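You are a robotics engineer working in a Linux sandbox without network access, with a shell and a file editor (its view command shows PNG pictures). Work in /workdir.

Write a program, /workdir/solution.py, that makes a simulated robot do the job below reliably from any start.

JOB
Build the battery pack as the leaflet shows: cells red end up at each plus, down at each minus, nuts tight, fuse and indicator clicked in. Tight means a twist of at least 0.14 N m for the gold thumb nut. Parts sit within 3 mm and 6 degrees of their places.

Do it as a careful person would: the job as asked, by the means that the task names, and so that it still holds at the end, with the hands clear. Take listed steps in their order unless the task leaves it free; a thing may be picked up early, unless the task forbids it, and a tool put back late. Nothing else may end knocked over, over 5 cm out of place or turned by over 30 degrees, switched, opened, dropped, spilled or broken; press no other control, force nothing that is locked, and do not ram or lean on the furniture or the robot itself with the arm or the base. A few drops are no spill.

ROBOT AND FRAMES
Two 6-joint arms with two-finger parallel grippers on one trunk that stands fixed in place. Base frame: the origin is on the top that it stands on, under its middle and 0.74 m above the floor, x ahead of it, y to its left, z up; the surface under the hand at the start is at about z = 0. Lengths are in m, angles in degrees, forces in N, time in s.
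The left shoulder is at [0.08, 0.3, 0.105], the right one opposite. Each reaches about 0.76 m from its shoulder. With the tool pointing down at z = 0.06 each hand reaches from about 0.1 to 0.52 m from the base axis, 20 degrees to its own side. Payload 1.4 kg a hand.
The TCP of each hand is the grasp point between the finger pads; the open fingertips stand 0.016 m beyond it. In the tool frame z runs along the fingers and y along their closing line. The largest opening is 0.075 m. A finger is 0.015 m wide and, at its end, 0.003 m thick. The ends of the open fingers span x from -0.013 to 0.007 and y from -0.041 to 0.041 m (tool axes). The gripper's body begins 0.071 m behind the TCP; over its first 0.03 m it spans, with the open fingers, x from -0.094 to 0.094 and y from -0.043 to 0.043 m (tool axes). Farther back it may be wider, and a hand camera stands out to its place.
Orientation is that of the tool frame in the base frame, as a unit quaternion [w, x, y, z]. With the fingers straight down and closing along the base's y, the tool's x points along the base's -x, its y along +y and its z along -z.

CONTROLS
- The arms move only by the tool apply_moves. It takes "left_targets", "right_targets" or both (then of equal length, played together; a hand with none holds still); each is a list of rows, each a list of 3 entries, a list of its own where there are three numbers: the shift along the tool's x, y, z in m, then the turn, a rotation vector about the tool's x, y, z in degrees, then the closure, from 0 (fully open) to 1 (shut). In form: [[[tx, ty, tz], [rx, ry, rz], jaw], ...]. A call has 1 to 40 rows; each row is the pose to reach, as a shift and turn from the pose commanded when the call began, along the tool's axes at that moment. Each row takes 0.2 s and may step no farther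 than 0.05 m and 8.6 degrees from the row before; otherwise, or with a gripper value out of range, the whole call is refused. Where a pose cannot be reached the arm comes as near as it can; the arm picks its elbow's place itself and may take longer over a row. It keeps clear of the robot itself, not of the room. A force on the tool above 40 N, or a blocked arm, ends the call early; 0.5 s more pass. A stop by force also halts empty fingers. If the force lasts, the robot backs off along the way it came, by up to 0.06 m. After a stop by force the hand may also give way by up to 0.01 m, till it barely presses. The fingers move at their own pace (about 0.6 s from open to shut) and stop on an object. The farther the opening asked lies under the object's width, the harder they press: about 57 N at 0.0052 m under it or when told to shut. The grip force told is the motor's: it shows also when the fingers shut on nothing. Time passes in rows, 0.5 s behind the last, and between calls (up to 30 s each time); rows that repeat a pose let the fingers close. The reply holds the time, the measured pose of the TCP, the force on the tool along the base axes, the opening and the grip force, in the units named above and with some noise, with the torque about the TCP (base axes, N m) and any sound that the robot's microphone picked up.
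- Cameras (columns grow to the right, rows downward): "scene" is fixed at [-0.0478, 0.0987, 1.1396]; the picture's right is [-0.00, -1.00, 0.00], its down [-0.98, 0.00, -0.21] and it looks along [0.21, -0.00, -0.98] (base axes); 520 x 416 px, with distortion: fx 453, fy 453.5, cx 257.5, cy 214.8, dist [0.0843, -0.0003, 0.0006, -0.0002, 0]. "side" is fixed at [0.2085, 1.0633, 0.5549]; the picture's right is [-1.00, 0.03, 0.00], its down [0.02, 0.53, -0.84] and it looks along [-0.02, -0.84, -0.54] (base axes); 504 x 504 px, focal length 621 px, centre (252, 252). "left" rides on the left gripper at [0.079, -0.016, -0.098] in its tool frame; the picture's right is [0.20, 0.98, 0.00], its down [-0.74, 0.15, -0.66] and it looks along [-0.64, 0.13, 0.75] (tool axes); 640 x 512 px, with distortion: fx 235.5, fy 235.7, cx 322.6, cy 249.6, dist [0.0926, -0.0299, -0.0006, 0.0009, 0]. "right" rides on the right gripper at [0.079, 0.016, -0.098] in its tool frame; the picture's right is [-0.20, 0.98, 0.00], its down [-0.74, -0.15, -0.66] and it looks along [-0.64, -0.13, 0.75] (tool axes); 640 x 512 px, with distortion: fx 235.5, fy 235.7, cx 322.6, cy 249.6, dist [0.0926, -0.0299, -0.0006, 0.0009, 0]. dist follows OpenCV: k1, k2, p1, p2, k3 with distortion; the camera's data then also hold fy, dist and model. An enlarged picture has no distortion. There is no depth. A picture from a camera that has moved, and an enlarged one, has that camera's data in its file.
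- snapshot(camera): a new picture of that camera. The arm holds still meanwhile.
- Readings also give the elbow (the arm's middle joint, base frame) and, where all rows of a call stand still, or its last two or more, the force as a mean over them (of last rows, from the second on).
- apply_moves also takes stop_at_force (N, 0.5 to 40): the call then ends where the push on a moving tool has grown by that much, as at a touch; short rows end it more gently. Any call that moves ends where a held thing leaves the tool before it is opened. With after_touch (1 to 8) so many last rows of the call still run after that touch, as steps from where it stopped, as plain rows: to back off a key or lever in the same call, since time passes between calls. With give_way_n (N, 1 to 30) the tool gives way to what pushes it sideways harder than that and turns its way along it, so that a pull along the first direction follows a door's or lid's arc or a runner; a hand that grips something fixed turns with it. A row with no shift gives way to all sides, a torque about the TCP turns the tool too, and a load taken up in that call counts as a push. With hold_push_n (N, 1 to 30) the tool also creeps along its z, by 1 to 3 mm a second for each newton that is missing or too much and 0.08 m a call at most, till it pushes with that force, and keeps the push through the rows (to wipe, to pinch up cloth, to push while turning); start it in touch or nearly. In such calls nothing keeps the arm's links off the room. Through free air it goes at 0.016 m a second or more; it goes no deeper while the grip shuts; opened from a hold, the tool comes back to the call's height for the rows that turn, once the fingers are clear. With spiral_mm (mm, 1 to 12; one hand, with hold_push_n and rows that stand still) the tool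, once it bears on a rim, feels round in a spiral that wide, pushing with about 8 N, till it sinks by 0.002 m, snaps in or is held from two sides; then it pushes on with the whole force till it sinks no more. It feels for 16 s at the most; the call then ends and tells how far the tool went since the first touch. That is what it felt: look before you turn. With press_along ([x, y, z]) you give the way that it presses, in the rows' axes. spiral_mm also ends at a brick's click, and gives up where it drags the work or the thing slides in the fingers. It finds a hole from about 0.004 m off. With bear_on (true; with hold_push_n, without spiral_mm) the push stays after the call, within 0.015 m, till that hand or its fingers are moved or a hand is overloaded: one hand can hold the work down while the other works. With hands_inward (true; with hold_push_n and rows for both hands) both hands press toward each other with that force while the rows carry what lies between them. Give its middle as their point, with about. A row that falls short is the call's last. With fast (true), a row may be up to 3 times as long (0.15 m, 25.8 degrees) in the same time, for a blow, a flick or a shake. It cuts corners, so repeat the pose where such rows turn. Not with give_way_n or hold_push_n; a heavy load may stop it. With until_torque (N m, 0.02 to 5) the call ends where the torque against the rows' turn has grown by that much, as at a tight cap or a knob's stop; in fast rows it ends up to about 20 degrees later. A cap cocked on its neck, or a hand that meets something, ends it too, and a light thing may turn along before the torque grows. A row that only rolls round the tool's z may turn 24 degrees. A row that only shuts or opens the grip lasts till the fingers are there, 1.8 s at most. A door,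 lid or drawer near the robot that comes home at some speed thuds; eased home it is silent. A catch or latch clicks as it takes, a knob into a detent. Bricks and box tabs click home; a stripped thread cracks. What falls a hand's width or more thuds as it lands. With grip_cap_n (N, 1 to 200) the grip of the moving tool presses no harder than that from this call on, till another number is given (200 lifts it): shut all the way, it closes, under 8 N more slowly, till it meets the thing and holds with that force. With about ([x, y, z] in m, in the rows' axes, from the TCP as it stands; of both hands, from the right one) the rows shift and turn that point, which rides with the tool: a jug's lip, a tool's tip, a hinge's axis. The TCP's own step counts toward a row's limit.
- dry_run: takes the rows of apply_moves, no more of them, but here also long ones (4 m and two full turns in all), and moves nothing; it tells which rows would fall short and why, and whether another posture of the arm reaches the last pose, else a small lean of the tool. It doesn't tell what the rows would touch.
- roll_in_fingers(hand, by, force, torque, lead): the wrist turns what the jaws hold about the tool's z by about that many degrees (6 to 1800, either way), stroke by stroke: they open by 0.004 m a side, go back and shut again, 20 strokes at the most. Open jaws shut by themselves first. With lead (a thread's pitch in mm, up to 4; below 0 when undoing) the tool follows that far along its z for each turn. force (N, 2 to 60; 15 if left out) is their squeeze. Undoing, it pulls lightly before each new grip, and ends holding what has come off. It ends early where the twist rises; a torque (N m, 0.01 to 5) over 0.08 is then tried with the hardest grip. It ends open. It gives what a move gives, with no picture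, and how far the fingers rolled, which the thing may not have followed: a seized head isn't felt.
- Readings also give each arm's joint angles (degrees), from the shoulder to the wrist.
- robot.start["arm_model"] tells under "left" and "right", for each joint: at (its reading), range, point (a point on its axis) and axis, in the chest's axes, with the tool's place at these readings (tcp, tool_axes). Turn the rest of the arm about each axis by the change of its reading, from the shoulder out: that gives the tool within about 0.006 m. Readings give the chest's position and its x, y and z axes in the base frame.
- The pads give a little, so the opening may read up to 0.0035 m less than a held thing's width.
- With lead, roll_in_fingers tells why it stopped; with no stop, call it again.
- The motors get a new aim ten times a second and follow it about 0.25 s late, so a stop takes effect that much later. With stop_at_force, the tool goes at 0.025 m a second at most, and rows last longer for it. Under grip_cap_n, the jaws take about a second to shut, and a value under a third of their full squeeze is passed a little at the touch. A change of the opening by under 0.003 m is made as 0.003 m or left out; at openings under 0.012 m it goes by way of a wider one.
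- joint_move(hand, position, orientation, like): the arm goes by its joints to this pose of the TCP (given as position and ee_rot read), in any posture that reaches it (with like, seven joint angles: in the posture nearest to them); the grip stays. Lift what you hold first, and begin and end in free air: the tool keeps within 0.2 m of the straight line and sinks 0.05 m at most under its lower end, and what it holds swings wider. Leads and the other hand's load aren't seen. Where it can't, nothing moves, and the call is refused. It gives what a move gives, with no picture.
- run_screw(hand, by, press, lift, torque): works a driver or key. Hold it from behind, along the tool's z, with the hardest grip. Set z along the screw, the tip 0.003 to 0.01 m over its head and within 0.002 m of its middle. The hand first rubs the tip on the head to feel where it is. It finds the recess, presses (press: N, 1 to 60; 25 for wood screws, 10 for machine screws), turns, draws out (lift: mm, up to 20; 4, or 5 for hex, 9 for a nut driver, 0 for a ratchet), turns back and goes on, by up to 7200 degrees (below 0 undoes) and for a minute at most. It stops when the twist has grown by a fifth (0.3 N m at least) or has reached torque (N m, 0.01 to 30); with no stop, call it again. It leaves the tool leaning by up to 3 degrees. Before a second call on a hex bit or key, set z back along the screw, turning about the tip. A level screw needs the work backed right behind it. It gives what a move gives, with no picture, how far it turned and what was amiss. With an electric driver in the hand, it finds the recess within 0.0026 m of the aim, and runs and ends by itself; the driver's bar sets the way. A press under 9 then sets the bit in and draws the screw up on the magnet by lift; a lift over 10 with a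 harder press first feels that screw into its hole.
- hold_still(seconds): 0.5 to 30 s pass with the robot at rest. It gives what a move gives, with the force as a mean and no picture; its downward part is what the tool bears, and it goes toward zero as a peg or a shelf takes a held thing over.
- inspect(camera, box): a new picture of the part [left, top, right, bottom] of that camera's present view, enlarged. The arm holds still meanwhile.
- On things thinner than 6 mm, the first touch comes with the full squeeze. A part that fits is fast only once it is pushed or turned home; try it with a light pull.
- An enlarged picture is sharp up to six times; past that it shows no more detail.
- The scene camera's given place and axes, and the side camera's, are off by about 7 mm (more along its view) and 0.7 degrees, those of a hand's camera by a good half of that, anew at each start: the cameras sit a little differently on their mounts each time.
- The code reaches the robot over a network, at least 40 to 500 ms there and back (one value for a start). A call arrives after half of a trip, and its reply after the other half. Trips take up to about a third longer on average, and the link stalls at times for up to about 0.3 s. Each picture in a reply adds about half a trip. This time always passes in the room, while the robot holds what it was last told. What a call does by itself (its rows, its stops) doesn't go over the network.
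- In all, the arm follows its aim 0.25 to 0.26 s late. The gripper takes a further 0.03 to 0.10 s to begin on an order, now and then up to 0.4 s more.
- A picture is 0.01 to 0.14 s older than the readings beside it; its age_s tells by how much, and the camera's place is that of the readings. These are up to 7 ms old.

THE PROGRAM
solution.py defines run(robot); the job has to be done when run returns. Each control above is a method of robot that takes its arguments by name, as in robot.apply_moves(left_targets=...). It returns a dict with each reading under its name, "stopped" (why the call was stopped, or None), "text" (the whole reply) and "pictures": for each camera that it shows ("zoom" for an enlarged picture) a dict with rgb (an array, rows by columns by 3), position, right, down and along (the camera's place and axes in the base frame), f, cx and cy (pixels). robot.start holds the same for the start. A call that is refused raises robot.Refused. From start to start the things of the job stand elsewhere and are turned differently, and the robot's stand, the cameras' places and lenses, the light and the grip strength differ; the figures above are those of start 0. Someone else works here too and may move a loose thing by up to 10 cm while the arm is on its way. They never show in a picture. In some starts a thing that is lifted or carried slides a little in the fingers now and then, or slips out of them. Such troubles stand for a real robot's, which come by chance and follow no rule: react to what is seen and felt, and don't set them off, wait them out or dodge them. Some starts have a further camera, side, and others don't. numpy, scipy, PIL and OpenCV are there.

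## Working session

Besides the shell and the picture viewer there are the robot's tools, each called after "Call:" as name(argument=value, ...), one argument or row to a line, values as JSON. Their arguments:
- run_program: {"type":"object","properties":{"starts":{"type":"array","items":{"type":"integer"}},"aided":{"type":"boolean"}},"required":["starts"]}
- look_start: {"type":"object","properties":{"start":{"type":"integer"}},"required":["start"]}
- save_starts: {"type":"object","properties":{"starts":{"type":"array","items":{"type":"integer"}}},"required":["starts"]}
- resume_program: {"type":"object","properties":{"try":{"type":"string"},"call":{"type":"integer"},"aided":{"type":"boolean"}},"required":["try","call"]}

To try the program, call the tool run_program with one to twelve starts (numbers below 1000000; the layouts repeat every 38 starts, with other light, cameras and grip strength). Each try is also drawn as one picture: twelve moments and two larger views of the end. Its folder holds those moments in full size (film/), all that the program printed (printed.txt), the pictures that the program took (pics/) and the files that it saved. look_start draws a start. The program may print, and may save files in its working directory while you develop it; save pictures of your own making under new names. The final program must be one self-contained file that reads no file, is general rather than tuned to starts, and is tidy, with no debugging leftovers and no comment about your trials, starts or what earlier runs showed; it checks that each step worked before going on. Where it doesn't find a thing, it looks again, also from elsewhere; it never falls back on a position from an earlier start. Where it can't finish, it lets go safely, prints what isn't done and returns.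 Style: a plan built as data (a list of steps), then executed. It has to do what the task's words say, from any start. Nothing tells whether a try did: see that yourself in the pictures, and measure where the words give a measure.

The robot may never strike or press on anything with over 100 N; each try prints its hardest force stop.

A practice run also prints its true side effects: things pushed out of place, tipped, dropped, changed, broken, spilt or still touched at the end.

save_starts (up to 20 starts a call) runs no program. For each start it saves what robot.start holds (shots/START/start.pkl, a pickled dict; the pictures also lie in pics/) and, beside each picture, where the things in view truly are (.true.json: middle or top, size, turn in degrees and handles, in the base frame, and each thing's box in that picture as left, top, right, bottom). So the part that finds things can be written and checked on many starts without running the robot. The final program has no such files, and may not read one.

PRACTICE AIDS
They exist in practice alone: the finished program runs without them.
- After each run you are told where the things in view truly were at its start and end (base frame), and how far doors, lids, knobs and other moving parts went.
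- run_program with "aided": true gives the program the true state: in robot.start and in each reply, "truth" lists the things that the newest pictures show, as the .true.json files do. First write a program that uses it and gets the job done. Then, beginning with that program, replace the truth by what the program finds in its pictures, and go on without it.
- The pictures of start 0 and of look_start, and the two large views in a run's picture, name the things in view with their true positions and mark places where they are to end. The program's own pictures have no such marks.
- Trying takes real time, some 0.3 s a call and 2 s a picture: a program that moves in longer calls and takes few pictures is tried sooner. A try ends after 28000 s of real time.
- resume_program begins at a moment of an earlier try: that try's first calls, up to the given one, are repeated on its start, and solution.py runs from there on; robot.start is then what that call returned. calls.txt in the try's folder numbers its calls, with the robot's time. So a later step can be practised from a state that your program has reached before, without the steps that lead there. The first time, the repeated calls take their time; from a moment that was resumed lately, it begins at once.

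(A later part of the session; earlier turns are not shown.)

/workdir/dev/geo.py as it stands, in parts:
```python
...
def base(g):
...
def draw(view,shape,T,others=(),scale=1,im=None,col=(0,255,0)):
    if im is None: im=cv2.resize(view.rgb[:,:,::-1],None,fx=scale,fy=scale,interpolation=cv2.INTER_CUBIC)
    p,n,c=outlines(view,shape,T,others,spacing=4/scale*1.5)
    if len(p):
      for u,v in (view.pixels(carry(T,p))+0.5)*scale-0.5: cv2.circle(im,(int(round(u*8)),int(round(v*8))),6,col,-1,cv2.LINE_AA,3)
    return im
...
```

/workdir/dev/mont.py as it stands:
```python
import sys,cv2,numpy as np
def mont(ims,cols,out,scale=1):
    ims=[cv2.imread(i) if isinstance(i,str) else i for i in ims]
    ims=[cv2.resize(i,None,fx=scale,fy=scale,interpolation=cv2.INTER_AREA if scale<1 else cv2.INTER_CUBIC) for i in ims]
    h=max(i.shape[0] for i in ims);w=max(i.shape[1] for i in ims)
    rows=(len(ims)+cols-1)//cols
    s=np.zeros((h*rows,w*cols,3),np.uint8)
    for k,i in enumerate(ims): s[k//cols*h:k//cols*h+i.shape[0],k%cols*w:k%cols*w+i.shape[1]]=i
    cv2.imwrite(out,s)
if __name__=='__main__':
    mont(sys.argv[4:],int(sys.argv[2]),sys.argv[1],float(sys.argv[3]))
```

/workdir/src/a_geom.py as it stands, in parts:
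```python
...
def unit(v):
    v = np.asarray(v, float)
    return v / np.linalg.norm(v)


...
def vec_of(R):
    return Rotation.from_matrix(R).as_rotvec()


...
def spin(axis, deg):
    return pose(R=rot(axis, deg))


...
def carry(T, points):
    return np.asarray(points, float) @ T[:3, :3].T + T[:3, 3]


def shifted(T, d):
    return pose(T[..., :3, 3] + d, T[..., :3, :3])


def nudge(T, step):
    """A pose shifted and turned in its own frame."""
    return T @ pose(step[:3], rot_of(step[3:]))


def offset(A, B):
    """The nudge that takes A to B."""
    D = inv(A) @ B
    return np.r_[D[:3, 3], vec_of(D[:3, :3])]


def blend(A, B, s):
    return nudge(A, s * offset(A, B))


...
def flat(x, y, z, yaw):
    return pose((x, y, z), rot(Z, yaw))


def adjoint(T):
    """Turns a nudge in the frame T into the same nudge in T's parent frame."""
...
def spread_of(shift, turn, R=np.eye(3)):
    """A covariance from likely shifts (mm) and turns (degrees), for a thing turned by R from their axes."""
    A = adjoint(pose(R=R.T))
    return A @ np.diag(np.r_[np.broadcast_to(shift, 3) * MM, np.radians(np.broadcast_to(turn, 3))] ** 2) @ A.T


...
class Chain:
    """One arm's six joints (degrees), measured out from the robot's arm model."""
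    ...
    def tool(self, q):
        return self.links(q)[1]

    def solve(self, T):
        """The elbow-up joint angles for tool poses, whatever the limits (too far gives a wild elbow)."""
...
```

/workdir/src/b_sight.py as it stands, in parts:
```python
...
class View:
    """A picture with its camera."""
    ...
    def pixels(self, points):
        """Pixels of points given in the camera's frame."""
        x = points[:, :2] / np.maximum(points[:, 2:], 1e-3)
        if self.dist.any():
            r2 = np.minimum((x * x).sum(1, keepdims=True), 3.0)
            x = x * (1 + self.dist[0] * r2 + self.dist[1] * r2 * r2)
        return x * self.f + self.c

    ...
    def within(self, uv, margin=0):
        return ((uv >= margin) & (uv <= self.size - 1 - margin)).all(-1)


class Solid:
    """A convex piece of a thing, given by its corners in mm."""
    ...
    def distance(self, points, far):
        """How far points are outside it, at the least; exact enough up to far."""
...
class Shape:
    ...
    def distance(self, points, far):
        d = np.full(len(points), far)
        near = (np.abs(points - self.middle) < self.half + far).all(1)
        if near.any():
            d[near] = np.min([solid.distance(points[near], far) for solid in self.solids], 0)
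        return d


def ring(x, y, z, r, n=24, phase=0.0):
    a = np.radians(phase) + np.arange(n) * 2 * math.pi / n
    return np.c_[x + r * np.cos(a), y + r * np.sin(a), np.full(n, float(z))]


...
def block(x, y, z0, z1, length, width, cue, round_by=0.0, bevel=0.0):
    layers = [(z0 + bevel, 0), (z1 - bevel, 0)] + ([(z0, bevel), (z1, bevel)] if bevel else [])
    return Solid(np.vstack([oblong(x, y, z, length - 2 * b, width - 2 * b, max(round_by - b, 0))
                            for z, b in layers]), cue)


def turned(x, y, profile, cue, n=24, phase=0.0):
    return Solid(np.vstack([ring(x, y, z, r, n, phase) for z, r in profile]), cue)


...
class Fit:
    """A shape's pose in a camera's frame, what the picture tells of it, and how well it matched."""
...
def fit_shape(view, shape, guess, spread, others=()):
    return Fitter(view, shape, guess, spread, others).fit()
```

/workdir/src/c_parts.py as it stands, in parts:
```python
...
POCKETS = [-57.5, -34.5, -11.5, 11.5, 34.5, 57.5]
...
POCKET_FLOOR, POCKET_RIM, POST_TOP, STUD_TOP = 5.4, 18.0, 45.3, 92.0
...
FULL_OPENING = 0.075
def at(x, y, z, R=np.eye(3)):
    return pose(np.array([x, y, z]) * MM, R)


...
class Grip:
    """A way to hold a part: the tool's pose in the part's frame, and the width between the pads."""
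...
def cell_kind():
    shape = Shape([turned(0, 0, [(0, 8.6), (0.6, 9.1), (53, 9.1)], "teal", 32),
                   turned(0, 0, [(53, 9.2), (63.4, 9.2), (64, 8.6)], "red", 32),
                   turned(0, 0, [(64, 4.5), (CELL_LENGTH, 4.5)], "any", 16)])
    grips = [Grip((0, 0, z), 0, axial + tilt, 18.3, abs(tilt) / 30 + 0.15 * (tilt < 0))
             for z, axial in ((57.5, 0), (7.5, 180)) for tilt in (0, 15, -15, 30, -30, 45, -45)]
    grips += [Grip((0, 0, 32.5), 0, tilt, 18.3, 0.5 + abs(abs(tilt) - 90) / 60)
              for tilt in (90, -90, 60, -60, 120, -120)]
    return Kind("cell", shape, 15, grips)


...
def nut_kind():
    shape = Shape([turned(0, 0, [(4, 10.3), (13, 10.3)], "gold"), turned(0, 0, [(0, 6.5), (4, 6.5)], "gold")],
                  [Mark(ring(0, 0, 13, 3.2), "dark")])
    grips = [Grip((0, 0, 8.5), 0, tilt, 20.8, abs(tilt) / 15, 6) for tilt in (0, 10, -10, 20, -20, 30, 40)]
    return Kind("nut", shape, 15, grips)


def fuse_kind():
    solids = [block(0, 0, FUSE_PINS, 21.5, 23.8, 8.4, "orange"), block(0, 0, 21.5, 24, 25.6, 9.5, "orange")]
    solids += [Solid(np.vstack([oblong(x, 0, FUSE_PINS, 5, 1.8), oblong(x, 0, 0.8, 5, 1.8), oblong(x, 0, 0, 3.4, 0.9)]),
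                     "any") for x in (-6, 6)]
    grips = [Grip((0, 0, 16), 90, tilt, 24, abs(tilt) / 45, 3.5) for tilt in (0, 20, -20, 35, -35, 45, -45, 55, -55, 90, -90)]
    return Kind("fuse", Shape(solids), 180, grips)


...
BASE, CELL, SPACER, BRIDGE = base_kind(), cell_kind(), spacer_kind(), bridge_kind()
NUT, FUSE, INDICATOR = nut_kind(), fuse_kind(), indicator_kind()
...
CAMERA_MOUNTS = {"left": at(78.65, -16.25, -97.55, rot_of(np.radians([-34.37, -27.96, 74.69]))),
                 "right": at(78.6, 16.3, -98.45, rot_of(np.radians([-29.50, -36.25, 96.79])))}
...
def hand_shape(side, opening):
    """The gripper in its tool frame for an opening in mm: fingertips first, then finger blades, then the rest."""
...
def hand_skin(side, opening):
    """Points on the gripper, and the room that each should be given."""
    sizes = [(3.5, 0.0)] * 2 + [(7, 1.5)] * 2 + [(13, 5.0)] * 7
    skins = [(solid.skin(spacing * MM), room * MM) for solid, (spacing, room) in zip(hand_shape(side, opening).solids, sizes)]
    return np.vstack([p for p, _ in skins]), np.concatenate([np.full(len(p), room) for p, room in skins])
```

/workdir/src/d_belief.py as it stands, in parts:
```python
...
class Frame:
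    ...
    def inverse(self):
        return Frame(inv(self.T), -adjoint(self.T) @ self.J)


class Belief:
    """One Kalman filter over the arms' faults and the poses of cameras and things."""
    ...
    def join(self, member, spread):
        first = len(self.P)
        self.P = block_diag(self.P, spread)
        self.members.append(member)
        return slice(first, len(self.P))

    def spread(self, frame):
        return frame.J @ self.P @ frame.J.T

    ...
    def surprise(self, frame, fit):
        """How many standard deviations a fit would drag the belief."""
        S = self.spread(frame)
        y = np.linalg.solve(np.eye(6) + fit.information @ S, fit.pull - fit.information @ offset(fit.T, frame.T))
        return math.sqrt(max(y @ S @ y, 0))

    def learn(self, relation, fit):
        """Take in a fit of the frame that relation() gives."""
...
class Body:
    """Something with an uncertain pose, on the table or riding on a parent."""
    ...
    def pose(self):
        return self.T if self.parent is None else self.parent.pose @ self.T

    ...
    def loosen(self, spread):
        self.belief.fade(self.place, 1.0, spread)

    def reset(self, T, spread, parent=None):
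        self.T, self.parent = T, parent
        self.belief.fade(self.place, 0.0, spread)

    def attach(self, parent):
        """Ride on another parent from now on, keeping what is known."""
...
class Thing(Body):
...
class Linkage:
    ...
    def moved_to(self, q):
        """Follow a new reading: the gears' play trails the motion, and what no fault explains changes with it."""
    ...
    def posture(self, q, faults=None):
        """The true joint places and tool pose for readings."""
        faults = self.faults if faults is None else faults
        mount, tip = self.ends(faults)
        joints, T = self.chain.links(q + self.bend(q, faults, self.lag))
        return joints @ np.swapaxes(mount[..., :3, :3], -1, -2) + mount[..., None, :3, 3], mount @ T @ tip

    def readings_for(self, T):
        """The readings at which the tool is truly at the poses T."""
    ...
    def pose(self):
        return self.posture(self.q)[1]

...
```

```bash
cd /workdir; python3 - <<'E'
s=open('src/c_parts.py').read()
s=s.replace("abs(tilt) / 30 + 0.15 * (tilt < 0))","abs(tilt) / 30)")
s=s.replace("for tilt in (0, 10, -10, 20, -20, 30, 40)]","for tilt in (0, 10, -10, 20, -20, 30, -30)]")
s=s.replace("grips = [Grip((0, 0, 16), 90, tilt, 24, abs(tilt) / 45, 3.5) for tilt in (0, 20, -20, 35, -35, 45, -45, 55, -55, 90, -90)]",
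"grips = [Grip((0, 0, 13), 90, tilt, 24.5, abs(tilt) / 45, 0)\n             for tilt in (0, 20, -20, 35, -35, 45, -45, 55, -55, 90, -90)]")
open('src/c_parts.py','w').write(s)
E
cat > src/e_arm.py <<'E'
from d_belief import *

# -------------------------------------------------------------------- arms

ROW_SHIFT, ROW_TURN, ROWS_PER_CALL = 0.045, 8.2, 40


class Trouble(Exception):
    """A step did not go as it should."""


class Arm(Linkage):
    def __init__(self, robot, belief, side):
        start = robot.start
        super().__init__(belief, Chain(start["arm_model"][side], np.array(start["chest position"])))
        self.robot, self.side = robot, side
        self.camera = Body(belief, CAMERA_MOUNTS[side], spread_of(4.0, 0.45), self)
        self.held, self.grip = None, None
        self.trim = np.zeros(6)
        self.read(start)
        self.aim, self.aim_known = self.chain.tool(self.q), False
        self.jaw = float(np.clip(1 - self.width / FULL_OPENING, 0, 1))

    def read(self, reply):
        w, x, y, z = reply[self.side + "_ee_rot"]
        T = pose(reply[self.side + "_position"], Rotation.from_quat([x, y, z, w]).as_matrix())
        self.moved_to(self.chain.solve(T))
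        self.width = reply[self.side + "_gripper_width"]
        self.force = np.array(reply[self.side + "_force"], float)
        self.reply = reply

    @property
    def opening(self):
        return int(round(self.width / MM))

    def call(self, control, **arguments):
        """Use a control after which the pose that the motors aim at is only roughly known."""
        self.read(getattr(self.robot, control)(**arguments))
        self.aim, self.aim_known = self.chain.tool(self.q + self.trim), False
        return self.reply

    def rows(self, aims):
        back = inv(self.aim)
        return [[D[:3, 3].tolist(), np.degrees(vec_of(D[:3, :3])).tolist(), self.jaw] for D in (back @ T for T in aims)]

    def follow(self, aims):
        """Command the motors through poses, one a row."""
        aims = list(aims)
        while aims:
            count = 1
            while count < min(len(aims), ROWS_PER_CALL) and gap(self.aim, aims[count])[1] < 150:
                count += 1
            reply = self.robot.apply_moves(**{self.side + "_targets": self.rows(aims[:count])})
            self.read(reply)
            self.aim, aims = aims[count - 1], aims[count:]
            short = [text for key, text in reply.items() if "out of reach" in key]
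            if reply["stopped"] or short:
                self.aim, self.aim_known = self.chain.tool(self.q + self.trim), False
                raise Trouble(f"the {self.side} arm was stopped: {reply['stopped'] or short[0]}")

    def take_aim(self):
        """In free air: make sure of the pose that the motors aim at."""
        if not self.aim_known:
            limits = self.chain.limits
            q = np.clip(self.q, limits[:, 0] + 1, limits[:, 1] - 1)
            T = self.chain.tool(q)
            x, y, z, w = Rotation.from_matrix(T[:3, :3]).as_quat()
            self.read(self.robot.joint_move(hand=self.side, position=T[:3, 3].tolist(), orientation=[w, x, y, z],
                                            like=self.reply[self.side + "_joint angles"]))
            self.aim, self.aim_known, self.trim = T, True, np.zeros(6)

    def aim_for(self, T):
        limits = self.chain.limits
        return self.chain.tool(np.clip(self.readings_for(T) + self.trim, limits[:, 0] + 0.3, limits[:, 1] - 0.3))

    def line(self, aim, step):
        far, turn = gap(self.aim, aim)
        count = max(math.ceil(far / step), math.ceil(turn / min(ROW_TURN, 400 * step + 1)), 1)
        return [blend(self.aim, aim, (k + 1) / count) for k in range(count)]

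    def glide(self, T, step=0.012):
        """Move the tool straight to the true pose T, by that step a row."""
        self.follow(self.line(self.aim_for(T), step))

    def miss(self, T, points):
        """How far points that ride with the tool are from where they would be at T, mostly sideways."""
        return float(np.linalg.norm((carry(self.pose, points) - carry(T, points)) * [1, 1, 0.6], axis=1).max())

    def settle(self, T, points=((0, 0, 0.01),), within=0.0005, tries=5):
        """Lean on the joints' friction till the tool is at T."""
        for _ in range(tries):
            if self.miss(T, points) < within:
                break
            self.trim = np.clip(self.trim + 0.8 * (self.readings_for(T) - self.q), -2.5, 2.5)
            self.glide(T)
        return self.miss(T, points)

    def set_jaws(self, opening):
        self.jaw = float(np.clip(1 - opening / FULL_OPENING, 0, 1))
        self.follow([self.aim])

    def rest(self, seconds=0.5):
        self.read(self.robot.hold_still(seconds=seconds))
E
cat > src/f_bench.py <<'E'
from e_arm import *

# --------------------------------------------- the bench: room and routes

FAR = 0.03
JOINT_ROOM = 2.0
POLE = Shape([turned(0, 0, [(0, 45), (95, 45)], "none", 10),
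              Solid(np.vstack([ring(0, 0, 90, 28, 8), ring(-190, 0, 620, 28, 8)]), "none")])
TURRET = Shape([turned(0, 0, [(0, 44), (70, 44)], "none", 10), block(0, 0, 0, 5, 76, 204, "none")])
LINK_RADII = [0.042, 0.036, 0.034]


def ball_chain(joints, count=(7, 7, 3)):
    """Balls along an arm's upper arm, forearm and wrist: their middles and radii."""
    middles = [joints[..., k:k + 1, :] + np.linspace(0, 1, n)[:, None] * (joints[..., k + 1:k + 2, :] - joints[..., k:k + 1, :])
               for k, n in enumerate(count)]
    return np.concatenate(middles, -2), np.repeat(LINK_RADII, count)


def nearest(points, radii, obstacles):
    """For each batch of balls (first axis), its least room from the obstacles, up to FAR."""
    room = np.full(len(points), FAR)
    low, high = points.min(1), points.max(1)
    reach = FAR + float(np.max(radii))
    for shape, T in obstacles:
        middle, half = carry(T, shape.middle), np.abs(T[:3, :3]) @ shape.half + reach
        near = ((low < middle + half) & (high > middle - half)).all(1)
        if near.any():
            d = shape.distance(carry(inv(T), points[near].reshape(-1, 3)), reach).reshape(-1, points.shape[1])
            room[near] = np.minimum(room[near], (d - radii).min(1))
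    return room


def from_balls(points, radii, middles, sizes):
    d2 = (points ** 2).sum(-1)[..., None] - 2 * points @ np.swapaxes(middles, -1, -2) + (middles ** 2).sum(-1)[..., None, :]
    return ((np.sqrt(np.maximum(d2, 0)) - sizes).min(-1) - radii).min(-1)


def spread_over(T, points):
    return points @ np.swapaxes(T[:, :3, :3], 1, 2) + T[:, None, :3, 3]


class Bench:
    """The arms, the things round them, and the room between them."""

    def __init__(self, robot):
        self.robot = robot
        self.belief = Belief()
        self.arms = [Arm(robot, self.belief, side) for side in ("left", "right")]
        self.things = []
        self.furniture = [(POLE, pose())]
        self.rng = np.random.default_rng(0)

    def other(self, arm):
        return self.arms[arm is self.arms[0]]

    def add(self, kind, T, spread):
        self.things.append(Thing(self.belief, kind, T, spread))
        return self.things[-1]

    def obstacles(self, without=()):
        feet = [(TURRET, arm.ends(arm.faults)[0] @ pose(arm.chain.foot)) for arm in self.arms]
        return self.furniture + feet + [(thing.shape, thing.pose) for thing in self.things if thing not in without]

    def room(self, arm, q, opening, load=None, without=(), other=True):
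        """The least room (m) round an arm at each of the readings q, with load = (kind, pose in the tool)."""
        joints, T = arm.posture(np.atleast_2d(q))
        skin, margins = hand_skin(arm.side, opening)
        if load is not None:
            skin = np.vstack([skin, carry(load[1], load[0].skin)])
            margins = np.r_[margins, np.zeros(len(load[0].skin))]
        points = spread_over(T, skin)
        balls, radii = ball_chain(joints)
        obstacles = self.obstacles(without)
        rooms = [(points[..., 2] - margins).min(1), from_balls(points[:, ::4], margins[::4], balls[:, :7], radii[:7]) + 0.004]
        if other:
            mate = self.other(arm)
            obstacles = obstacles + [(hand_shape(mate.side, mate.opening), mate.pose)]
            mate_balls = ball_chain(mate.posture(mate.q)[0])
            rooms += [from_balls(points[:, ::4], margins[::4] + 0.006, *mate_balls), from_balls(balls, radii + 0.01, *mate_balls)]
        rooms += [nearest(points, margins, obstacles), nearest(balls[:, 3:], radii[3:] + 0.006, obstacles)]
        return np.min(rooms, 0)

    def own_room(self, arm, q, opening):
        load = None if arm.held is None else (arm.held.kind, arm.held.T)
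        return self.room(arm, q, opening, load, [arm.held])

    def leg(self, arm, a, b):
        """Readings at short steps from a to b."""
        T = arm.chain.tool(np.linspace(a, b, 5))
        length = sum(max(far / 0.012, turn / 4.0) for far, turn in map(gap, T, T[1:]))
        return np.linspace(a, b, math.ceil(length) + 2)

    def routes(self, arm, start, goal):
        """Chains of readings from start to goal, the plain ones first."""
        def raised(q, by):
            return q + by * np.array([0, -1, 0.12, 0.25, 0, 0])

        lifts = (0, 3, 7, 12, 20, 30)
        for a, b in sorted(((a, b) for a in lifts for b in lifts), key=lambda ab: sum(ab) + 0.3 * abs(ab[0] - ab[1])):
            yield [start, raised(start, a), raised(goal, b), goal]
        for _ in range(250):
            a, b = self.rng.choice(lifts, 2)
            via = start + self.rng.uniform(0.2, 0.8, 6) * (goal - start)
            via[1:4] = self.rng.uniform([-45, 70, 30], [15, 125, 85])
            first, last = (raised(q, by) + self.rng.normal(0, by / 4, 6) for q, by in ((start, a), (goal, b)))
            yield [start, first, via, last, goal]

    def route(self, arm, goal, opening, wanted=0.016):
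        """Readings from here to the goal that keep clear of everything, and the room at each."""
        ends = np.array([arm.q, goal])
        tips, rooms = arm.chain.tool(ends), self.own_room(arm, ends, opening)
        legs, limits = {}, arm.chain.limits

        def slack(a, b):
            key = a.tobytes() + b.tobytes()
            if key not in legs:
                q = self.leg(arm, a, b)
                T, room = arm.chain.tool(q), self.own_room(arm, q, opening)
                way = np.linalg.norm(T[:, None, :3] - tips[:, :3], axis=(2, 3), ord=None) * 0 + np.linalg.norm(
                    (T[:, None, :3] - tips[:, :3]) * [0.04, 0.04, 0.04, 1], axis=(2, 3))
                need = np.minimum((np.minimum(rooms, wanted) - 0.0015 + 0.15 * way).min(1), wanted)
                legs[key] = (q, room, (room - need).min())
            return legs[key]

        best = (-np.inf, None)
        for chain in self.routes(arm, arm.q, goal):
            chain[1:-1] = [np.clip(q, limits[:, 0] + JOINT_ROOM, limits[:, 1] - JOINT_ROOM) if np.abs(q - end).max() > 1e-9 else end
                           for q, end in zip(chain[1:-1], [chain[0]] * (len(chain) - 3) + [chain[-1]])]
            pairs = [(a, b) for a, b in zip(chain, chain[1:]) if a is not b]
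            least = np.inf
            for a, b in sorted(pairs, key=lambda ab: np.abs(ab[0] - ab[1]).max()):
                least = min(least, slack(a, b)[2])
                if least <= best[0]:
                    break
            else:
                best = (least, [slack(a, b) for a, b in pairs])
                if least >= 0:
                    break
        if best[0] < -0.007:
            raise Trouble(f"no clear way for the {arm.side} arm")
        return best[1]

    def travel(self, arm, goal, opening=None):
        """Take an arm to the readings goal by a clear way, slowly where there is little room."""
        arm.take_aim()
        wide = arm.opening if opening is None else int(round(opening / MM))
        aims = [arm.aim]
        legs = self.route(arm, goal, max(wide, arm.opening) if arm.held is None and wide < arm.opening - 25 else wide)
        for q, room, _ in legs:
            T = arm.chain.tool(q)
            pace = np.clip(1.6 * np.minimum(room[1:], room[:-1]), 0.012, ROW_SHIFT)
            rows = np.r_[0, np.cumsum([max(far / step, turn / min(ROW_TURN, 350 * step))
                                       for (far, turn), step in zip(map(gap, T, T[1:]), pace)])]
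            share = np.interp(np.linspace(0, rows[-1], math.ceil(rows[-1] + 1e-6) + 1), rows, np.linspace(0, 1, len(q)))
            for s in share[1:]:
                aim = arm.chain.tool(q[0] + s * (q[-1] - q[0]))
                far, turn = gap(aims[-1], aim)
                aims += ([blend(aims[-1], aim, 0.5)] if far > 0.049 or turn > 8.5 else []) + [aim]
        if opening is not None:
            arm.jaw = float(np.clip(1 - opening / FULL_OPENING, 0, 1))
        arm.trim = np.zeros(6)
        arm.follow(aims[1:])
E
sed -i 's/way = np.linalg.norm(T\[:, None, :3\] - tips\[:, :3\], axis=(2, 3), ord=None) \* 0 + np.linalg.norm(/way = np.linalg.norm(/' src/f_bench.py
cat > src/g_eyes.py <<'E'
from f_bench import *

# ------------------------------------------------------------------ looking

FINEST = 5000.0
GOOD_FIT = 0.6


def tempered(fit, shape):
    """A fit with the trust taken out that small errors of the shape and the lens don't allow."""
    ray = carry(fit.T, shape.middle)
    ray_own = fit.T[:3, :3].T @ unit(ray)
    floor = spread_of(0.1, 0.06 + 0.006 / shape.radius)
    floor[:3, :3] += np.outer(ray_own, ray_own) * (np.linalg.norm(ray) * 0.00008 / shape.radius) ** 2
    A = adjoint(pose(shape.middle))
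    keep = np.linalg.inv(np.eye(6) + fit.information @ A @ floor @ A.T)
    information = keep @ fit.information
    return Fit(fit.T, (information + information.T) / 2, keep @ fit.pull, fit.score, fit.count)


class Eyes:
    """Takes pictures and tells the belief what they show."""

    def __init__(self, bench):
        self.bench, self.robot, self.belief = bench, bench.robot, bench.belief
        self.cameras = {arm.side: arm.camera for arm in bench.arms}
        self.lenses = {name: View(picture) for name, picture in self.robot.start["pictures"].items()}
        for name, view in self.lenses.items():
            if name not in self.cameras:
                self.cameras[name] = Body(self.belief, view.told, spread_of((7, 7, 12), 0.7))

    def picture(self, name, box=None):
        if box is None:
            view = View(self.robot.snapshot(camera=name)["pictures"][name])
        else:
            view = View(self.robot.inspect(camera=name, box=box)["pictures"]["zoom"])
        for arm in self.bench.arms:
            if arm.side == name:
                arm.moved_to(arm.chain.solve(view.told @ inv(CAMERA_MOUNTS[name])))
        view.name, view.pose = name, self.cameras[name].pose
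        return view

    def close_up(self, name, points, margin=0.008):
        """A picture of the part of a camera's view that holds the points."""
        lens = self.lenses[name]
        local = carry(inv(self.cameras[name].pose), points)
        uv = np.clip(lens.pixels(local), 0, lens.size - 1)
        per_metre = lens.f[0] / max(np.median(local[:, 2]), 0.05)
        share = ((np.ptp(uv, axis=0) + 2 * margin * per_metre) / lens.size).max()
        size = lens.size * max(share, per_metre / FINEST, 1 / 6)
        if share > 0.9:
            return self.picture(name)
        corner = np.clip((uv.min(0) + uv.max(0) - size) / 2, 0, lens.size - 1 - size)
        return self.picture(name, [int(v) for v in np.r_[corner, corner + size]])

    def hiders(self, name, thing=None):
        """What may stand between a camera and a thing, in the camera's frame."""
        back = inv(self.cameras[name].pose)
        found = [(other.shape, back @ other.pose, 0.0012) for other in self.bench.things
                 if other is not thing and (thing is None or gap(other.pose, thing.pose)[0] < 0.3)]
        for arm in self.bench.arms:
            hand = hand_shape(arm.side, arm.opening)
            found.append((Shape(hand.solids[:8]) if arm.side == name else hand, back @ arm.pose, 0.0015))
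        return found

    def fit(self, view, thing, extra):
        frame = self.cameras[view.name].frame().inverse() @ thing.frame()
        fit = fit_shape(view, thing.shape, frame.T, self.belief.spread(frame) + extra, self.hiders(view.name, thing))
        return frame, tempered(fit, thing.shape)

    def measure(self, view, thing, doubts):
        """Find a thing in a picture; if it isn't where it was, allow for each of the doubts in turn."""
        camera = self.cameras[view.name]
        best = None
        for doubt in doubts:
            frame, fit = self.fit(view, thing, doubt)
            if best is None or fit.score > best[1].score + 0.04:
                best = (frame, fit, doubt)
            if fit.score > 0.8:
                break
        frame, fit, doubt = best
        if fit.score < GOOD_FIT or fit.count < 25:
            return fit
        if self.belief.surprise(frame, fit) > 4.5:
            thing.loosen(doubt)
        self.belief.learn(lambda: camera.frame().inverse() @ thing.frame(), fit)
        view.pose = camera.pose
        return fit

    def check_fingers(self, arm):
        """Find where a hand's camera sits, from the fingers in its picture."""
        hand = hand_shape(arm.side, 75)
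        view = self.close_up(arm.side, carry(arm.pose, [[0, -0.055, -0.012], [0, 0.055, -0.012], [0, 0, 0.02]]))
        tips = Shape(hand.solids[:4] + [block(-20, 0, -70, -36, 90, 140, "none")])

        def relation():
            return arm.camera.frame().inverse() @ arm.frame()

        fit = fit_shape(view, tips, relation().T, self.belief.spread(relation()))
        if fit.score > GOOD_FIT:
            self.belief.learn(relation, tempered(fit, Shape(hand.solids[:2])))
        return fit
E
cat > dev/xl2.py <<'E'
import sys,pickle,time,json,os
sys.path[:0]=['/workdir/src','/workdir/dev']
from g_eyes import *
from geo import draw
np.set_printoptions(precision=2,suppress=True,linewidth=170)
U=np.array([1000]*3+[57.296]*3)
KN={'pack base':BASE,'lithium cell':CELL,'spacer frame':SPACER,'contact bridge':BRIDGE,'gold thumb nut':NUT,'plug-in fuse':FUSE,'charge indicator':INDICATOR}
def truth_pose(t):
    k=KN[t['name']]; c=np.array(t['centre']); h=k.shape.corners[:,2].max()/2
    return flat(*c,t['yaw'])@spin(X,t['tilt']*(1 if k is FUSE else 1))@pose((0,0,-h))
def doubt_for(th,big=False):
    R=th.pose[:3,:3]; yaw=0.01 if th.kind.round else 1
    if isinstance(th.parent,Arm):
        A=adjoint(inv(th.T)@pose((0,0,0.008))); return A@spread_of(*(((4,.6,4),(2,10,2)) if big else ((1.2,.4,1.2),(1,2,1))))@A.T
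    return spread_of(*(((10,10,1.5),(1.5,1.5,12*yaw)) if big else ((1.5,1.5,.3),(.3,.3,1.5*yaw))),R)
class X_:
    def __init__(s,robot,start):
        s.robot=robot; s.n=0; s.log=[]
        st=pickle.load(open(f'/workdir/shots/{start}/start.pkl','rb'))
        for k in('arm_model','chest position','pictures'):
            if k not in robot.start or k=='pictures': robot.start[k]=st[k]
        s.b=Bench(robot); s.e=Eyes(s.b); s.L,s.R=s.b.arms; s.t={}
        for t in json.load(open(f'/workdir/shots/{start}/pics/000_scene.true.json'))['things']:
            if t['name'] in KN:
                k=KN[t['name']]; T=truth_pose(t)
                s.t.setdefault(k.name,[]).append(s.b.add(k,T,spread_of((2,2,.5),(.3,.3,.01 if k.round else 1.5) if k not in(FUSE,INDICATOR) else 4,T[:3,:3])))
    def look(s,arm,things,points=None,tag='',margin=0.01):
        side=arm if isinstance(arm,str) else arm.side
        pts=np.vstack([carry(t.pose,t.shape.corners) for t in things]) if points is None else points
        q0=None if isinstance(arm,str) else arm.chain.tool(arm.q)
        v=s.e.close_up(side,pts,margin); im=None; out=[]
        for th in things:
            before=inv(s.e.cameras[side].pose)@th.pose
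            f=s.e.measure(v,th,[doubt_for(th),doubt_for(th,True)]); now=inv(s.e.cameras[side].pose)@th.pose
            d=(s.e.cameras[side].pose[:3,:3]@(now[:3,3]-before[:3,3]))*1000
            out.append('%s %.2f/%d d=%s a=%.1f'%(th.kind.name,f.score,f.count,d.round(1),gap(now,before)[1]))
            im=draw(v,th.shape,now,s.e.hiders(side,th),im=im)
            s.log.append(dict(kind=th.kind.name,rgb=v.rgb,f=v.f,c=v.c,dist=v.dist,T=now,hid=[(getattr(o,'name',None),) for o in()],n=s.n,tool=inv(s.e.cameras[side].pose)@(s.L if side=='left' else s.R).pose,open=(s.L if side=='left' else s.R).opening,side=side,score=f.score))
        cv2.imwrite('v%02d_%s.png'%(s.n,tag),im); s.n+=1
        print('  look',s.n-1,tag,'; '.join(out),'' if q0 is None else 'creep %.1f'%(gap(q0,arm.chain.tool(arm.q))[0]*1000),flush=True)
    def save(s): pickle.dump(s.log,open('log.pkl','wb'))
    def best(s,arm,Ts,opening,backs=(0,0.04),load=None,without=(),n=40,lift=None):
        Ts=np.array(Ts); path=np.stack([Ts@pose((0,0,-b)) if lift is None else shifted(Ts,[0,0,b]) for b in backs],1)
        q=arm.readings_for(path); rm=arm.chain.room(q).min(1); cost=np.abs(q[:,0,5])/200-np.minimum(rm,8)/8
        out=[]
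        for i in np.argsort(cost)[:n]:
            if rm[i]>JOINT_ROOM: out.append((cost[i]-min(s.b.room(arm,q[i],opening,load,without).min(),0.006)*400,i))
        i=min(out)[1]; print('  best',i,'room',(s.b.room(arm,q[i],opening,load,without)*1000).round(1),q[i,0].round(0)); return i
    def pick(s,arm,th,gi,extra=0.016,lift=0.03):
        gs=[(th.kind.grips[g],tw) for g in np.atleast_1d(gi) for tw in th.kind.twins]
        op=gs[0][0].width+extra
        g,tw=gs[s.best(arm,[th.pose@tw@g.T for g,tw in gs],int(op*1000),without=[th])]
        G=lambda b=0:th.pose@tw@g.T@pose((0,0,-b))
        s.b.travel(arm,arm.readings_for(G(0.045)),op); s.look(arm,[th],tag='hover')
        arm.glide(G(0.022)); print('  settle',arm.settle(G(0.022),within=.0008)*1000); s.look(arm,[th],tag='near')
        arm.glide(G(),0.005); print('  settle',arm.settle(G(),within=.0008)*1000, offset(G(),arm.pose)*U)
        arm.set_jaws(0); print('  width',arm.width,arm.reply[arm.side+'_grip_force'],offset(G(),arm.pose)*U,arm.force)
        s.took(arm,th,g,tw)
        arm.glide(shifted(arm.pose,[0,0,lift]),0.006); s.look(arm,[th],tag='held'); print('  in hand',offset(inv(tw@g.T),th.T)*U,arm.width)
        return g
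    def took(s,arm,th,g,tw):
        C=pose((0,0,0.016-g.depth)); L0=inv(tw@g.T)
        d=offset(C,inv(arm.pose)@th.pose@inv(L0)@C)*[1,0,1,0,1,0]
        L=nudge(C,d)@inv(C)@L0; A=adjoint(inv(L)@C)
        th.reset(L,A@spread_of((.7,.3,.7),(1,1.5,1))@A.T,arm); arm.held,arm.grip=th,g
    def release(s,arm,op,back=0.03):
        th=arm.held; th.attach(None); arm.held=None; arm.set_jaws(op); th.loosen(spread_of(.7,1))
        arm.glide(arm.pose@pose((0,0,-back)),0.008)
E
cat > solution.py <<'E'
import sys; sys.path.insert(0,'/workdir/dev')
from xl2 import *
def run(robot):
    x=X_(robot,7); L,R,b,e=x.L,x.R,x.b,x.e; base=x.t['base'][0]
    try:
        for a in(L,R):
            a.take_aim(); a.glide(shifted(a.pose,[-0.1,0,0.04]),0.03)
            f=e.check_fingers(a); print('fingers',f.score,f.count,offset(CAMERA_MOUNTS[a.side],a.camera.T)*U)
        for p,yaw in(((0.25,-0.1,0.17),40),((0.27,-0.02,0.15),100),((0.3,-0.1,0.14),-20)):
            b.travel(R,R.readings_for(pose(p,rot(Z,yaw)@DOWN))); x.look(R,[base],tag='base')
        for k,cell in zip((0,2,1),x.t['cell']):
            print('cell',k); g=x.pick(R,cell,0)
            tws=CELL.twins
            S=lambda tw,h=0:base.pose@at(POCKETS[k],0,POCKET_FLOOR+h)@tw@inv(cell.T)
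            i=x.best(R,[S(tw) for tw in tws],18,backs=(0,0.022),without=[cell],lift=1); tw=tws[i]
            pts=carry(cell.T,[[0,0,0],[0,0,.06]])
            b.travel(R,R.readings_for(S(tw,21)))
            roi=lambda:np.vstack([carry(cell.pose,cell.shape.corners),carry(base.pose,np.array([[POCKETS[k]+i,j,5] for i in(-35,35) for j in(-34,34)])*MM)])
            x.look(R,[base,cell],roi(),'above'); R.glide(S(tw,16)); print('  settle',R.settle(S(tw,16),pts)*1000)
            x.look(R,[base,cell],roi(),'mouth'); print('  settle',R.settle(S(tw,15),pts)*1000)
            rel=lambda:(inv(base.pose@at(POCKETS[k],0,POCKET_FLOOR))@cell.pose)
            for h in(12,9,6,3,0,-2,-4,-7):
                R.glide(S(tw,h),0.0015); print('  h',h,rel()[:3,3]*1000,rel()[:2,2]*57,R.force)
            R.glide(S(tw,0),0.003); x.look(R,[base,cell],roi(),'in'); print('   ',rel()[:3,3]*1000,rel()[:2,2]*57)
            x.release(R,0.03); x.look(R,[base,cell],roi(),'done'); print('   ',rel()[:3,3]*1000,rel()[:2,2]*57)
        print(R.faults.reshape(6,6)*np.array([U,[1]*6,[1]*6,[1]*6,U,U]))
    finally: x.save()
E
python3 - <<'E'
import json
for t in json.load(open('/workdir/shots/7/pics/000_scene.true.json'))['things']: print(t['name'],t['centre'],t['yaw'],t['tilt'])
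E
python3 -c "import solution"
```

```text
pack base [0.268, 0.024, 0.046] 3.0 0
lithium cell [0.355, -0.056, 0.037] -96.0 0
lithium cell [0.349, -0.107, 0.037] -96.0 0
lithium cell [0.344, -0.159, 0.037] -96.0 0
lithium cell [0.409, -0.062, 0.037] -96.0 0
lithium cell [0.403, -0.113, 0.037] -96.0 0
lithium cell [0.397, -0.165, 0.037] -96.0 0
spacer frame [0.266, 0.238, 0.02] -99.0 0
contact bridge [0.335, 0.226, 0.021] -99.0 0
gold thumb nut [0.202, -0.166, 0.007] 174.0 0
gold thumb nut [0.255, -0.172, 0.007] -100.0 0
plug-in fuse [0.154, 0.246, 0.005] 79.0 88
charge indicator [0.142, 0.108, 0.008] -84.0 23
frame rest [0.3, 0.232, 0.008] -99.0 0
cell block [0.376, -0.11, 0.008] -96.0 0
fuse holder [0.205, 0.225, 0.005] -90.0 0
```

Call:
run_program(
  starts=[7],
)

```text
start 7: the program crashed; ended at 8 s after 9 calls; force stops 0; side effects: none; picture: runs/011_start7/film.png
truly, at the start (base frame, m): pack base middle [0.268, 0.024, 0.046], turned 3.0 degrees; lithium cell middle [0.355, -0.056, 0.037], turned -96.0 degrees; lithium cell middle [0.349, -0.107, 0.037], turned -96.0 degrees; lithium cell middle [0.344, -0.159, 0.037], turned -96.0 degrees; lithium cell middle [0.409, -0.062, 0.037], turned -96.0 degrees; lithium cell middle [0.403, -0.113, 0.037], turned -96.0 degrees; lithium cell middle [0.397, -0.165, 0.037], turned -96.0 degrees; spacer frame middle [0.266, 0.238, 0.02], turned -99.0 degrees; contact bridge middle [0.335, 0.226, 0.021], turned -99.0 degrees; gold thumb nut middle [0.202, -0.166, 0.007], turned 174.0 degrees; gold thumb nut middle [0.255, -0.172, 0.007], turned -100.0 degrees; plug-in fuse middle [0.154, 0.246, 0.005], turned 79.0 degrees; charge indicator middle [0.142, 0.108, 0.008], turned -84.0 degrees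; frame rest middle [0.3, 0.232, 0.008], turned -99.0 degrees; cell block middle [0.376, -0.11, 0.008], turned -96.0 degrees; fuse holder middle [0.205, 0.225, 0.005], turned -90.0 degrees
truly, at the end (base frame, m): pack base middle [0.268, 0.024, 0.046], turned 3.0 degrees; lithium cell middle [0.355, -0.056, 0.037], turned -96.0 degrees; lithium cell middle [0.349, -0.107, 0.037], turned -96.0 degrees; lithium cell middle [0.344, -0.159, 0.037], turned -96.0 degrees; lithium cell middle [0.409, -0.062, 0.037], turned -96.0 degrees; lithium cell middle [0.403, -0.113, 0.037], turned -96.0 degrees; lithium cell middle [0.397, -0.165, 0.037], turned -96.0 degrees; spacer frame middle [0.266, 0.238, 0.02], turned -99.0 degrees; contact bridge middle [0.335, 0.226, 0.021], turned -99.0 degrees; gold thumb nut middle [0.202, -0.166, 0.007], turned 174.0 degrees; gold thumb nut middle [0.255, -0.172, 0.007], turned -100.0 degrees; plug-in fuse middle [0.154, 0.246, 0.005], turned 79.0 degrees; charge indicator middle [0.142, 0.108, 0.008], turned -84.0 degrees; frame rest middle [0.3, 0.232, 0.008], turned -99.0 degrees; fuse holder middle [0.205, 0.225, 0.005], turned -90.0 degrees; cell block middle [0.376, -0.11, 0.008], turned -96.0 degrees
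fingers 1.0 96 [-1.66 -1.77 -2.24 -0.03 -0.23  0.02]
fingers 0.9911146393690646 101 [ 1.81 -1.17  6.56 -0.18 -0.11 -0.04]
  look 0 base base 0.97/522 d=[ -1.3 -12.3  -1.1] a=3.5 creep 0.9
Traceback (most recent call last):
  File "solution.py", line 10, in run
    b.travel(R,R.readings_for(pose(p,rot(Z,yaw)@DOWN))); x.look(R,[base],tag='base')
    ~~~~~~~~^^^^^^^^^^^^^^^^^^^^^^^^^^^^^^^^^^^^^^^^^^^
  File "/workdir/src/f_bench.py", line 163, in travel
    arm.follow(aims[1:])
    ~~~~~~~~~~^^^^^^^^^^
  File "/workdir/src/e_arm.py", line 59, in follow
    raise Trouble(f"the {self.side} arm was stopped: {reply['stopped'] or short[0]}")
e_arm.Trouble: the right arm was stopped: row 5 (row 5: joint 4 at its end (1 is at the shoulder); short by 0.012 m and 7.0 degrees)
```

```bash
cd /workdir; python3 - <<'E'
s=open('solution.py').read()
s=s.replace("""        for p,yaw in(((0.25,-0.1,0.17),40),((0.27,-0.02,0.15),100),((0.3,-0.1,0.14),-20)):
            b.travel(R,R.readings_for(pose(p,rot(Z,yaw)@DOWN))); x.look(R,[base],tag='base')""","""        x.survey(R,[base],3)""")
open('solution.py','w').write(s)
s=open('dev/xl2.py').read()
s+='''    def survey(s,arm,things,n,dmax=0.26):
        rng=s.b.rng; pts=np.vstack([carry(t.pose,t.shape.corners) for t in things]); c=pts.mean(0); lens=s.e.lenses[arm.side]
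        for k in range(n):
            for _ in range(100000):
                T=pose([*(c[:2]+rng.uniform(-.15,.15,2)),rng.uniform(0.05,0.2)],rot([*rng.normal(size=2),0],rng.uniform(0,35))@rot(Z,rng.uniform(-180,180))@DOWN)
                loc=carry(inv(T@arm.camera.T),pts); uv=lens.pixels(loc)
                if loc[:,2].min()<0.05 or np.linalg.norm(loc.mean(0))>dmax or not(lens.within(uv,40).all() and uv[:,1].max()<235): continue
                q=arm.readings_for(T)
                if arm.chain.room(q)>4 and s.b.own_room(arm,q,arm.opening)[0]>0.022: break
            s.b.travel(arm,q); s.look(arm,things,tag='survey')
'''
open('dev/xl2.py','w').write(s)
E
```

```text
(no output)
```

Call:
run_program(
  starts=[7],
)

```text
start 7: the program ran to its end; ended at 140 s after 136 calls; force stops 0; side effects: none; picture: runs/012_start7/film.png
truly, at the start (base frame, m): pack base middle [0.268, 0.024, 0.046], turned 3.0 degrees; lithium cell middle [0.355, -0.056, 0.037], turned -96.0 degrees; lithium cell middle [0.349, -0.107, 0.037], turned -96.0 degrees; lithium cell middle [0.344, -0.159, 0.037], turned -96.0 degrees; lithium cell middle [0.409, -0.062, 0.037], turned -96.0 degrees; lithium cell middle [0.403, -0.113, 0.037], turned -96.0 degrees; lithium cell middle [0.397, -0.165, 0.037], turned -96.0 degrees; spacer frame middle [0.266, 0.238, 0.02], turned -99.0 degrees; contact bridge middle [0.335, 0.226, 0.021], turned -99.0 degrees; gold thumb nut middle [0.202, -0.166, 0.007], turned 174.0 degrees; gold thumb nut middle [0.255, -0.172, 0.007], turned -100.0 degrees; plug-in fuse middle [0.154, 0.246, 0.005], turned 79.0 degrees; charge indicator middle [0.142, 0.108, 0.008], turned -84.0 degrees; frame rest middle [0.3, 0.232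, 0.008], turned -99.0 degrees; cell block middle [0.376, -0.11, 0.008], turned -96.0 degrees; fuse holder middle [0.205, 0.225, 0.005], turned -90.0 degrees
truly, at the end (base frame, m): pack base middle [0.268, 0.024, 0.046], turned 3.0 degrees; lithium cell middle [0.211, 0.022, 0.041], turned -12.0 degrees; lithium cell middle [0.256, 0.024, 0.041], turned -9.0 degrees; lithium cell middle [0.234, 0.023, 0.041], turned -117.0 degrees; lithium cell middle [0.409, -0.062, 0.037], turned -96.0 degrees; lithium cell middle [0.403, -0.113, 0.037], turned -96.0 degrees; lithium cell middle [0.397, -0.165, 0.037], turned -96.0 degrees; spacer frame middle [0.266, 0.238, 0.02], turned -99.0 degrees; contact bridge middle [0.335, 0.226, 0.021], turned -99.0 degrees; gold thumb nut middle [0.202, -0.166, 0.007], turned 174.0 degrees; gold thumb nut middle [0.255, -0.172, 0.007], turned -100.0 degrees; plug-in fuse middle [0.154, 0.246, 0.005], turned 79.0 degrees; charge indicator middle [0.142, 0.108, 0.008], turned -84.0 degrees; frame rest middle [0.3, 0.232, 0.008], turned -99.0 degrees; fuse holder middle [0.205, 0.225, 0.005], turned -90.0 degrees; cell block middle [0.376, -0.11, 0.008], turned -96.0 degrees
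1.2
  settle 1.034117976789105
  h 12 [-0.07 -0.05 16.72] [-0.13 -0.16] [0.7 1.1 9.5]
  h 9 [ 0.02  0.02 16.54] [-0.21 -0.24] [ 0.   1.6 11.7]
  h 6 [ 0.07  0.11 16.35] [-0.5  -0.65] [ 0.9  0.3 12.4]
  h 3 [ 0.15  0.12 16.17] [-0.58 -0.72] [ 0.7  1.5 14. ]
  h 0 [ 0.14  0.23 16.1 ] [-0.65 -0.86] [-0.1  0.6 13.9]
  h -2 [ 0.13  0.1  15.92] [-0.73 -0.93] [ 0.3  0.5 15.1]
  h -4 [-0.02  0.29 15.79] [-0.87 -1.21] [ 0.6  0.9 15.4]
  h -7 [ 0.11  0.37 15.71] [-0.95 -1.28] [ 0.9 -0.1 17.6]
  look 15 in base 0.98/604 d=[-0.4  0.1 -0.9] a=0.1; cell 0.78/108 d=[-0.  -0.   0.1] a=0.1 creep 0.9
    [ 0.97  0.88 16.99] [-1.12 -1.46]
  look 16 done base 0.96/581 d=[ 0.4 -0.3  0.6] a=0.1; cell 0.46/117 d=[0. 0. 0.] a=0.0 creep 0.8
    [ 0.95  0.93 16.91] [-1.12 -1.47]
cell 1
  best 8 room [12.9 30. ] [25. 22. 90. 70. 90.  3.]
  look 17 hover cell 0.61/151 d=[1.9 1.6 0. ] a=1.6 creep 1.2
  settle 2.2512519835282445
  look 18 near cell 0.63/155 d=[ 0.7 -0.1  0.1] a=1.1 creep 0.7
  settle 0.4072964573816023 [-0.22  0.23 -0.33 -0.18 -0.14  0.06]
  width 0.0168 52.2 [-0.2   0.29 -0.29 -0.1  -0.12  0.08] [ 0.9 -0.7  0.2]
  look 19 held cell 0.72/117 d=[-2.4 -1.6 -1.2] a=1.8 creep 1.1
  in hand [ 1.93 -2.41 -1.27 -1.15 -1.42 -0.09] 0.0168
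  best 16 room [-1.1  4.2] [55. 27. 82. 71. 90. 53.]
  look 20 above base 0.96/393 d=[ 0.3  0.5 -0.2] a=0.1; cell 0.59/82 d=[0. 0. 0.] a=0.0 creep 1.1
  settle 1.8829762193789468
  look 21 mouth base 0.97/394 d=[ 0.2 -0.5 -0. ] a=0.0; cell 0.63/79 d=[0.  0.1 0.1] a=0.1 creep 0.8
  settle 0.5589992414432265
  h 12 [-0.01 -0.07 15.44] [ 0.1  -0.18] [-0.3 -0.2  0. ]
  h 9 [-0.46 -0.51 14.55] [ 0.09 -0.1 ] [1.9 1.6 0.2]
  h 6 [-0.45 -0.6  11.81] [ 0.1  -0.09] [-0.1 -0.3 -0.1]
  h 3 [-0.54 -0.46  7.96] [ 0.08 -0.21] [1.2 1.2 0. ]
  h 0 [-0.82 -0.85  5.46] [ 0.08 -0.21] [ 0.   0.8 -0.5]
  h -2 [-0.51 -0.53  3.79] [ 0.1  -0.18] [1.3 0.9 0.3]
  h -4 [-0.42 -0.84  2.63] [-0.02 -0.21] [0.5 0.9 2.7]
  h -7 [-0.76 -0.49  2.58] [-0.04 -0.33] [-0.1  1.2  3.6]
  look 22 in base 0.95/406 d=[0.4 0.  0.4] a=0.1; cell 0.59/58 d=[0. 0. 0.] a=0.0 creep 0.9
    [-0.74  0.31  2.46] [-0.03 -0.41]
  look 23 done base 0.95/452 d=[-0.2  0.8  0.1] a=0.1; cell 0.66/103 d=[-0.1  0.5 -0.2] a=0.8 creep 1.4
    [-0.81  0.7   2.16] [-0.74  0.02]
[[-5.97  0.81  3.45  0.64 -0.88  0.02]
 [ 0.38  1.92  0.52 -2.65  0.19 -0.91]
 [ 0.    0.03 -0.03  0.27  0.55  0.12]
 [ 0.16 -0.03  0.02  0.03  0.02  0.06]
 [-0.77 -0.25 -1.69  0.25  0.07 -0.04]
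 [ 0.1  -0.27  0.18  0.08  0.04  0.03]]
```

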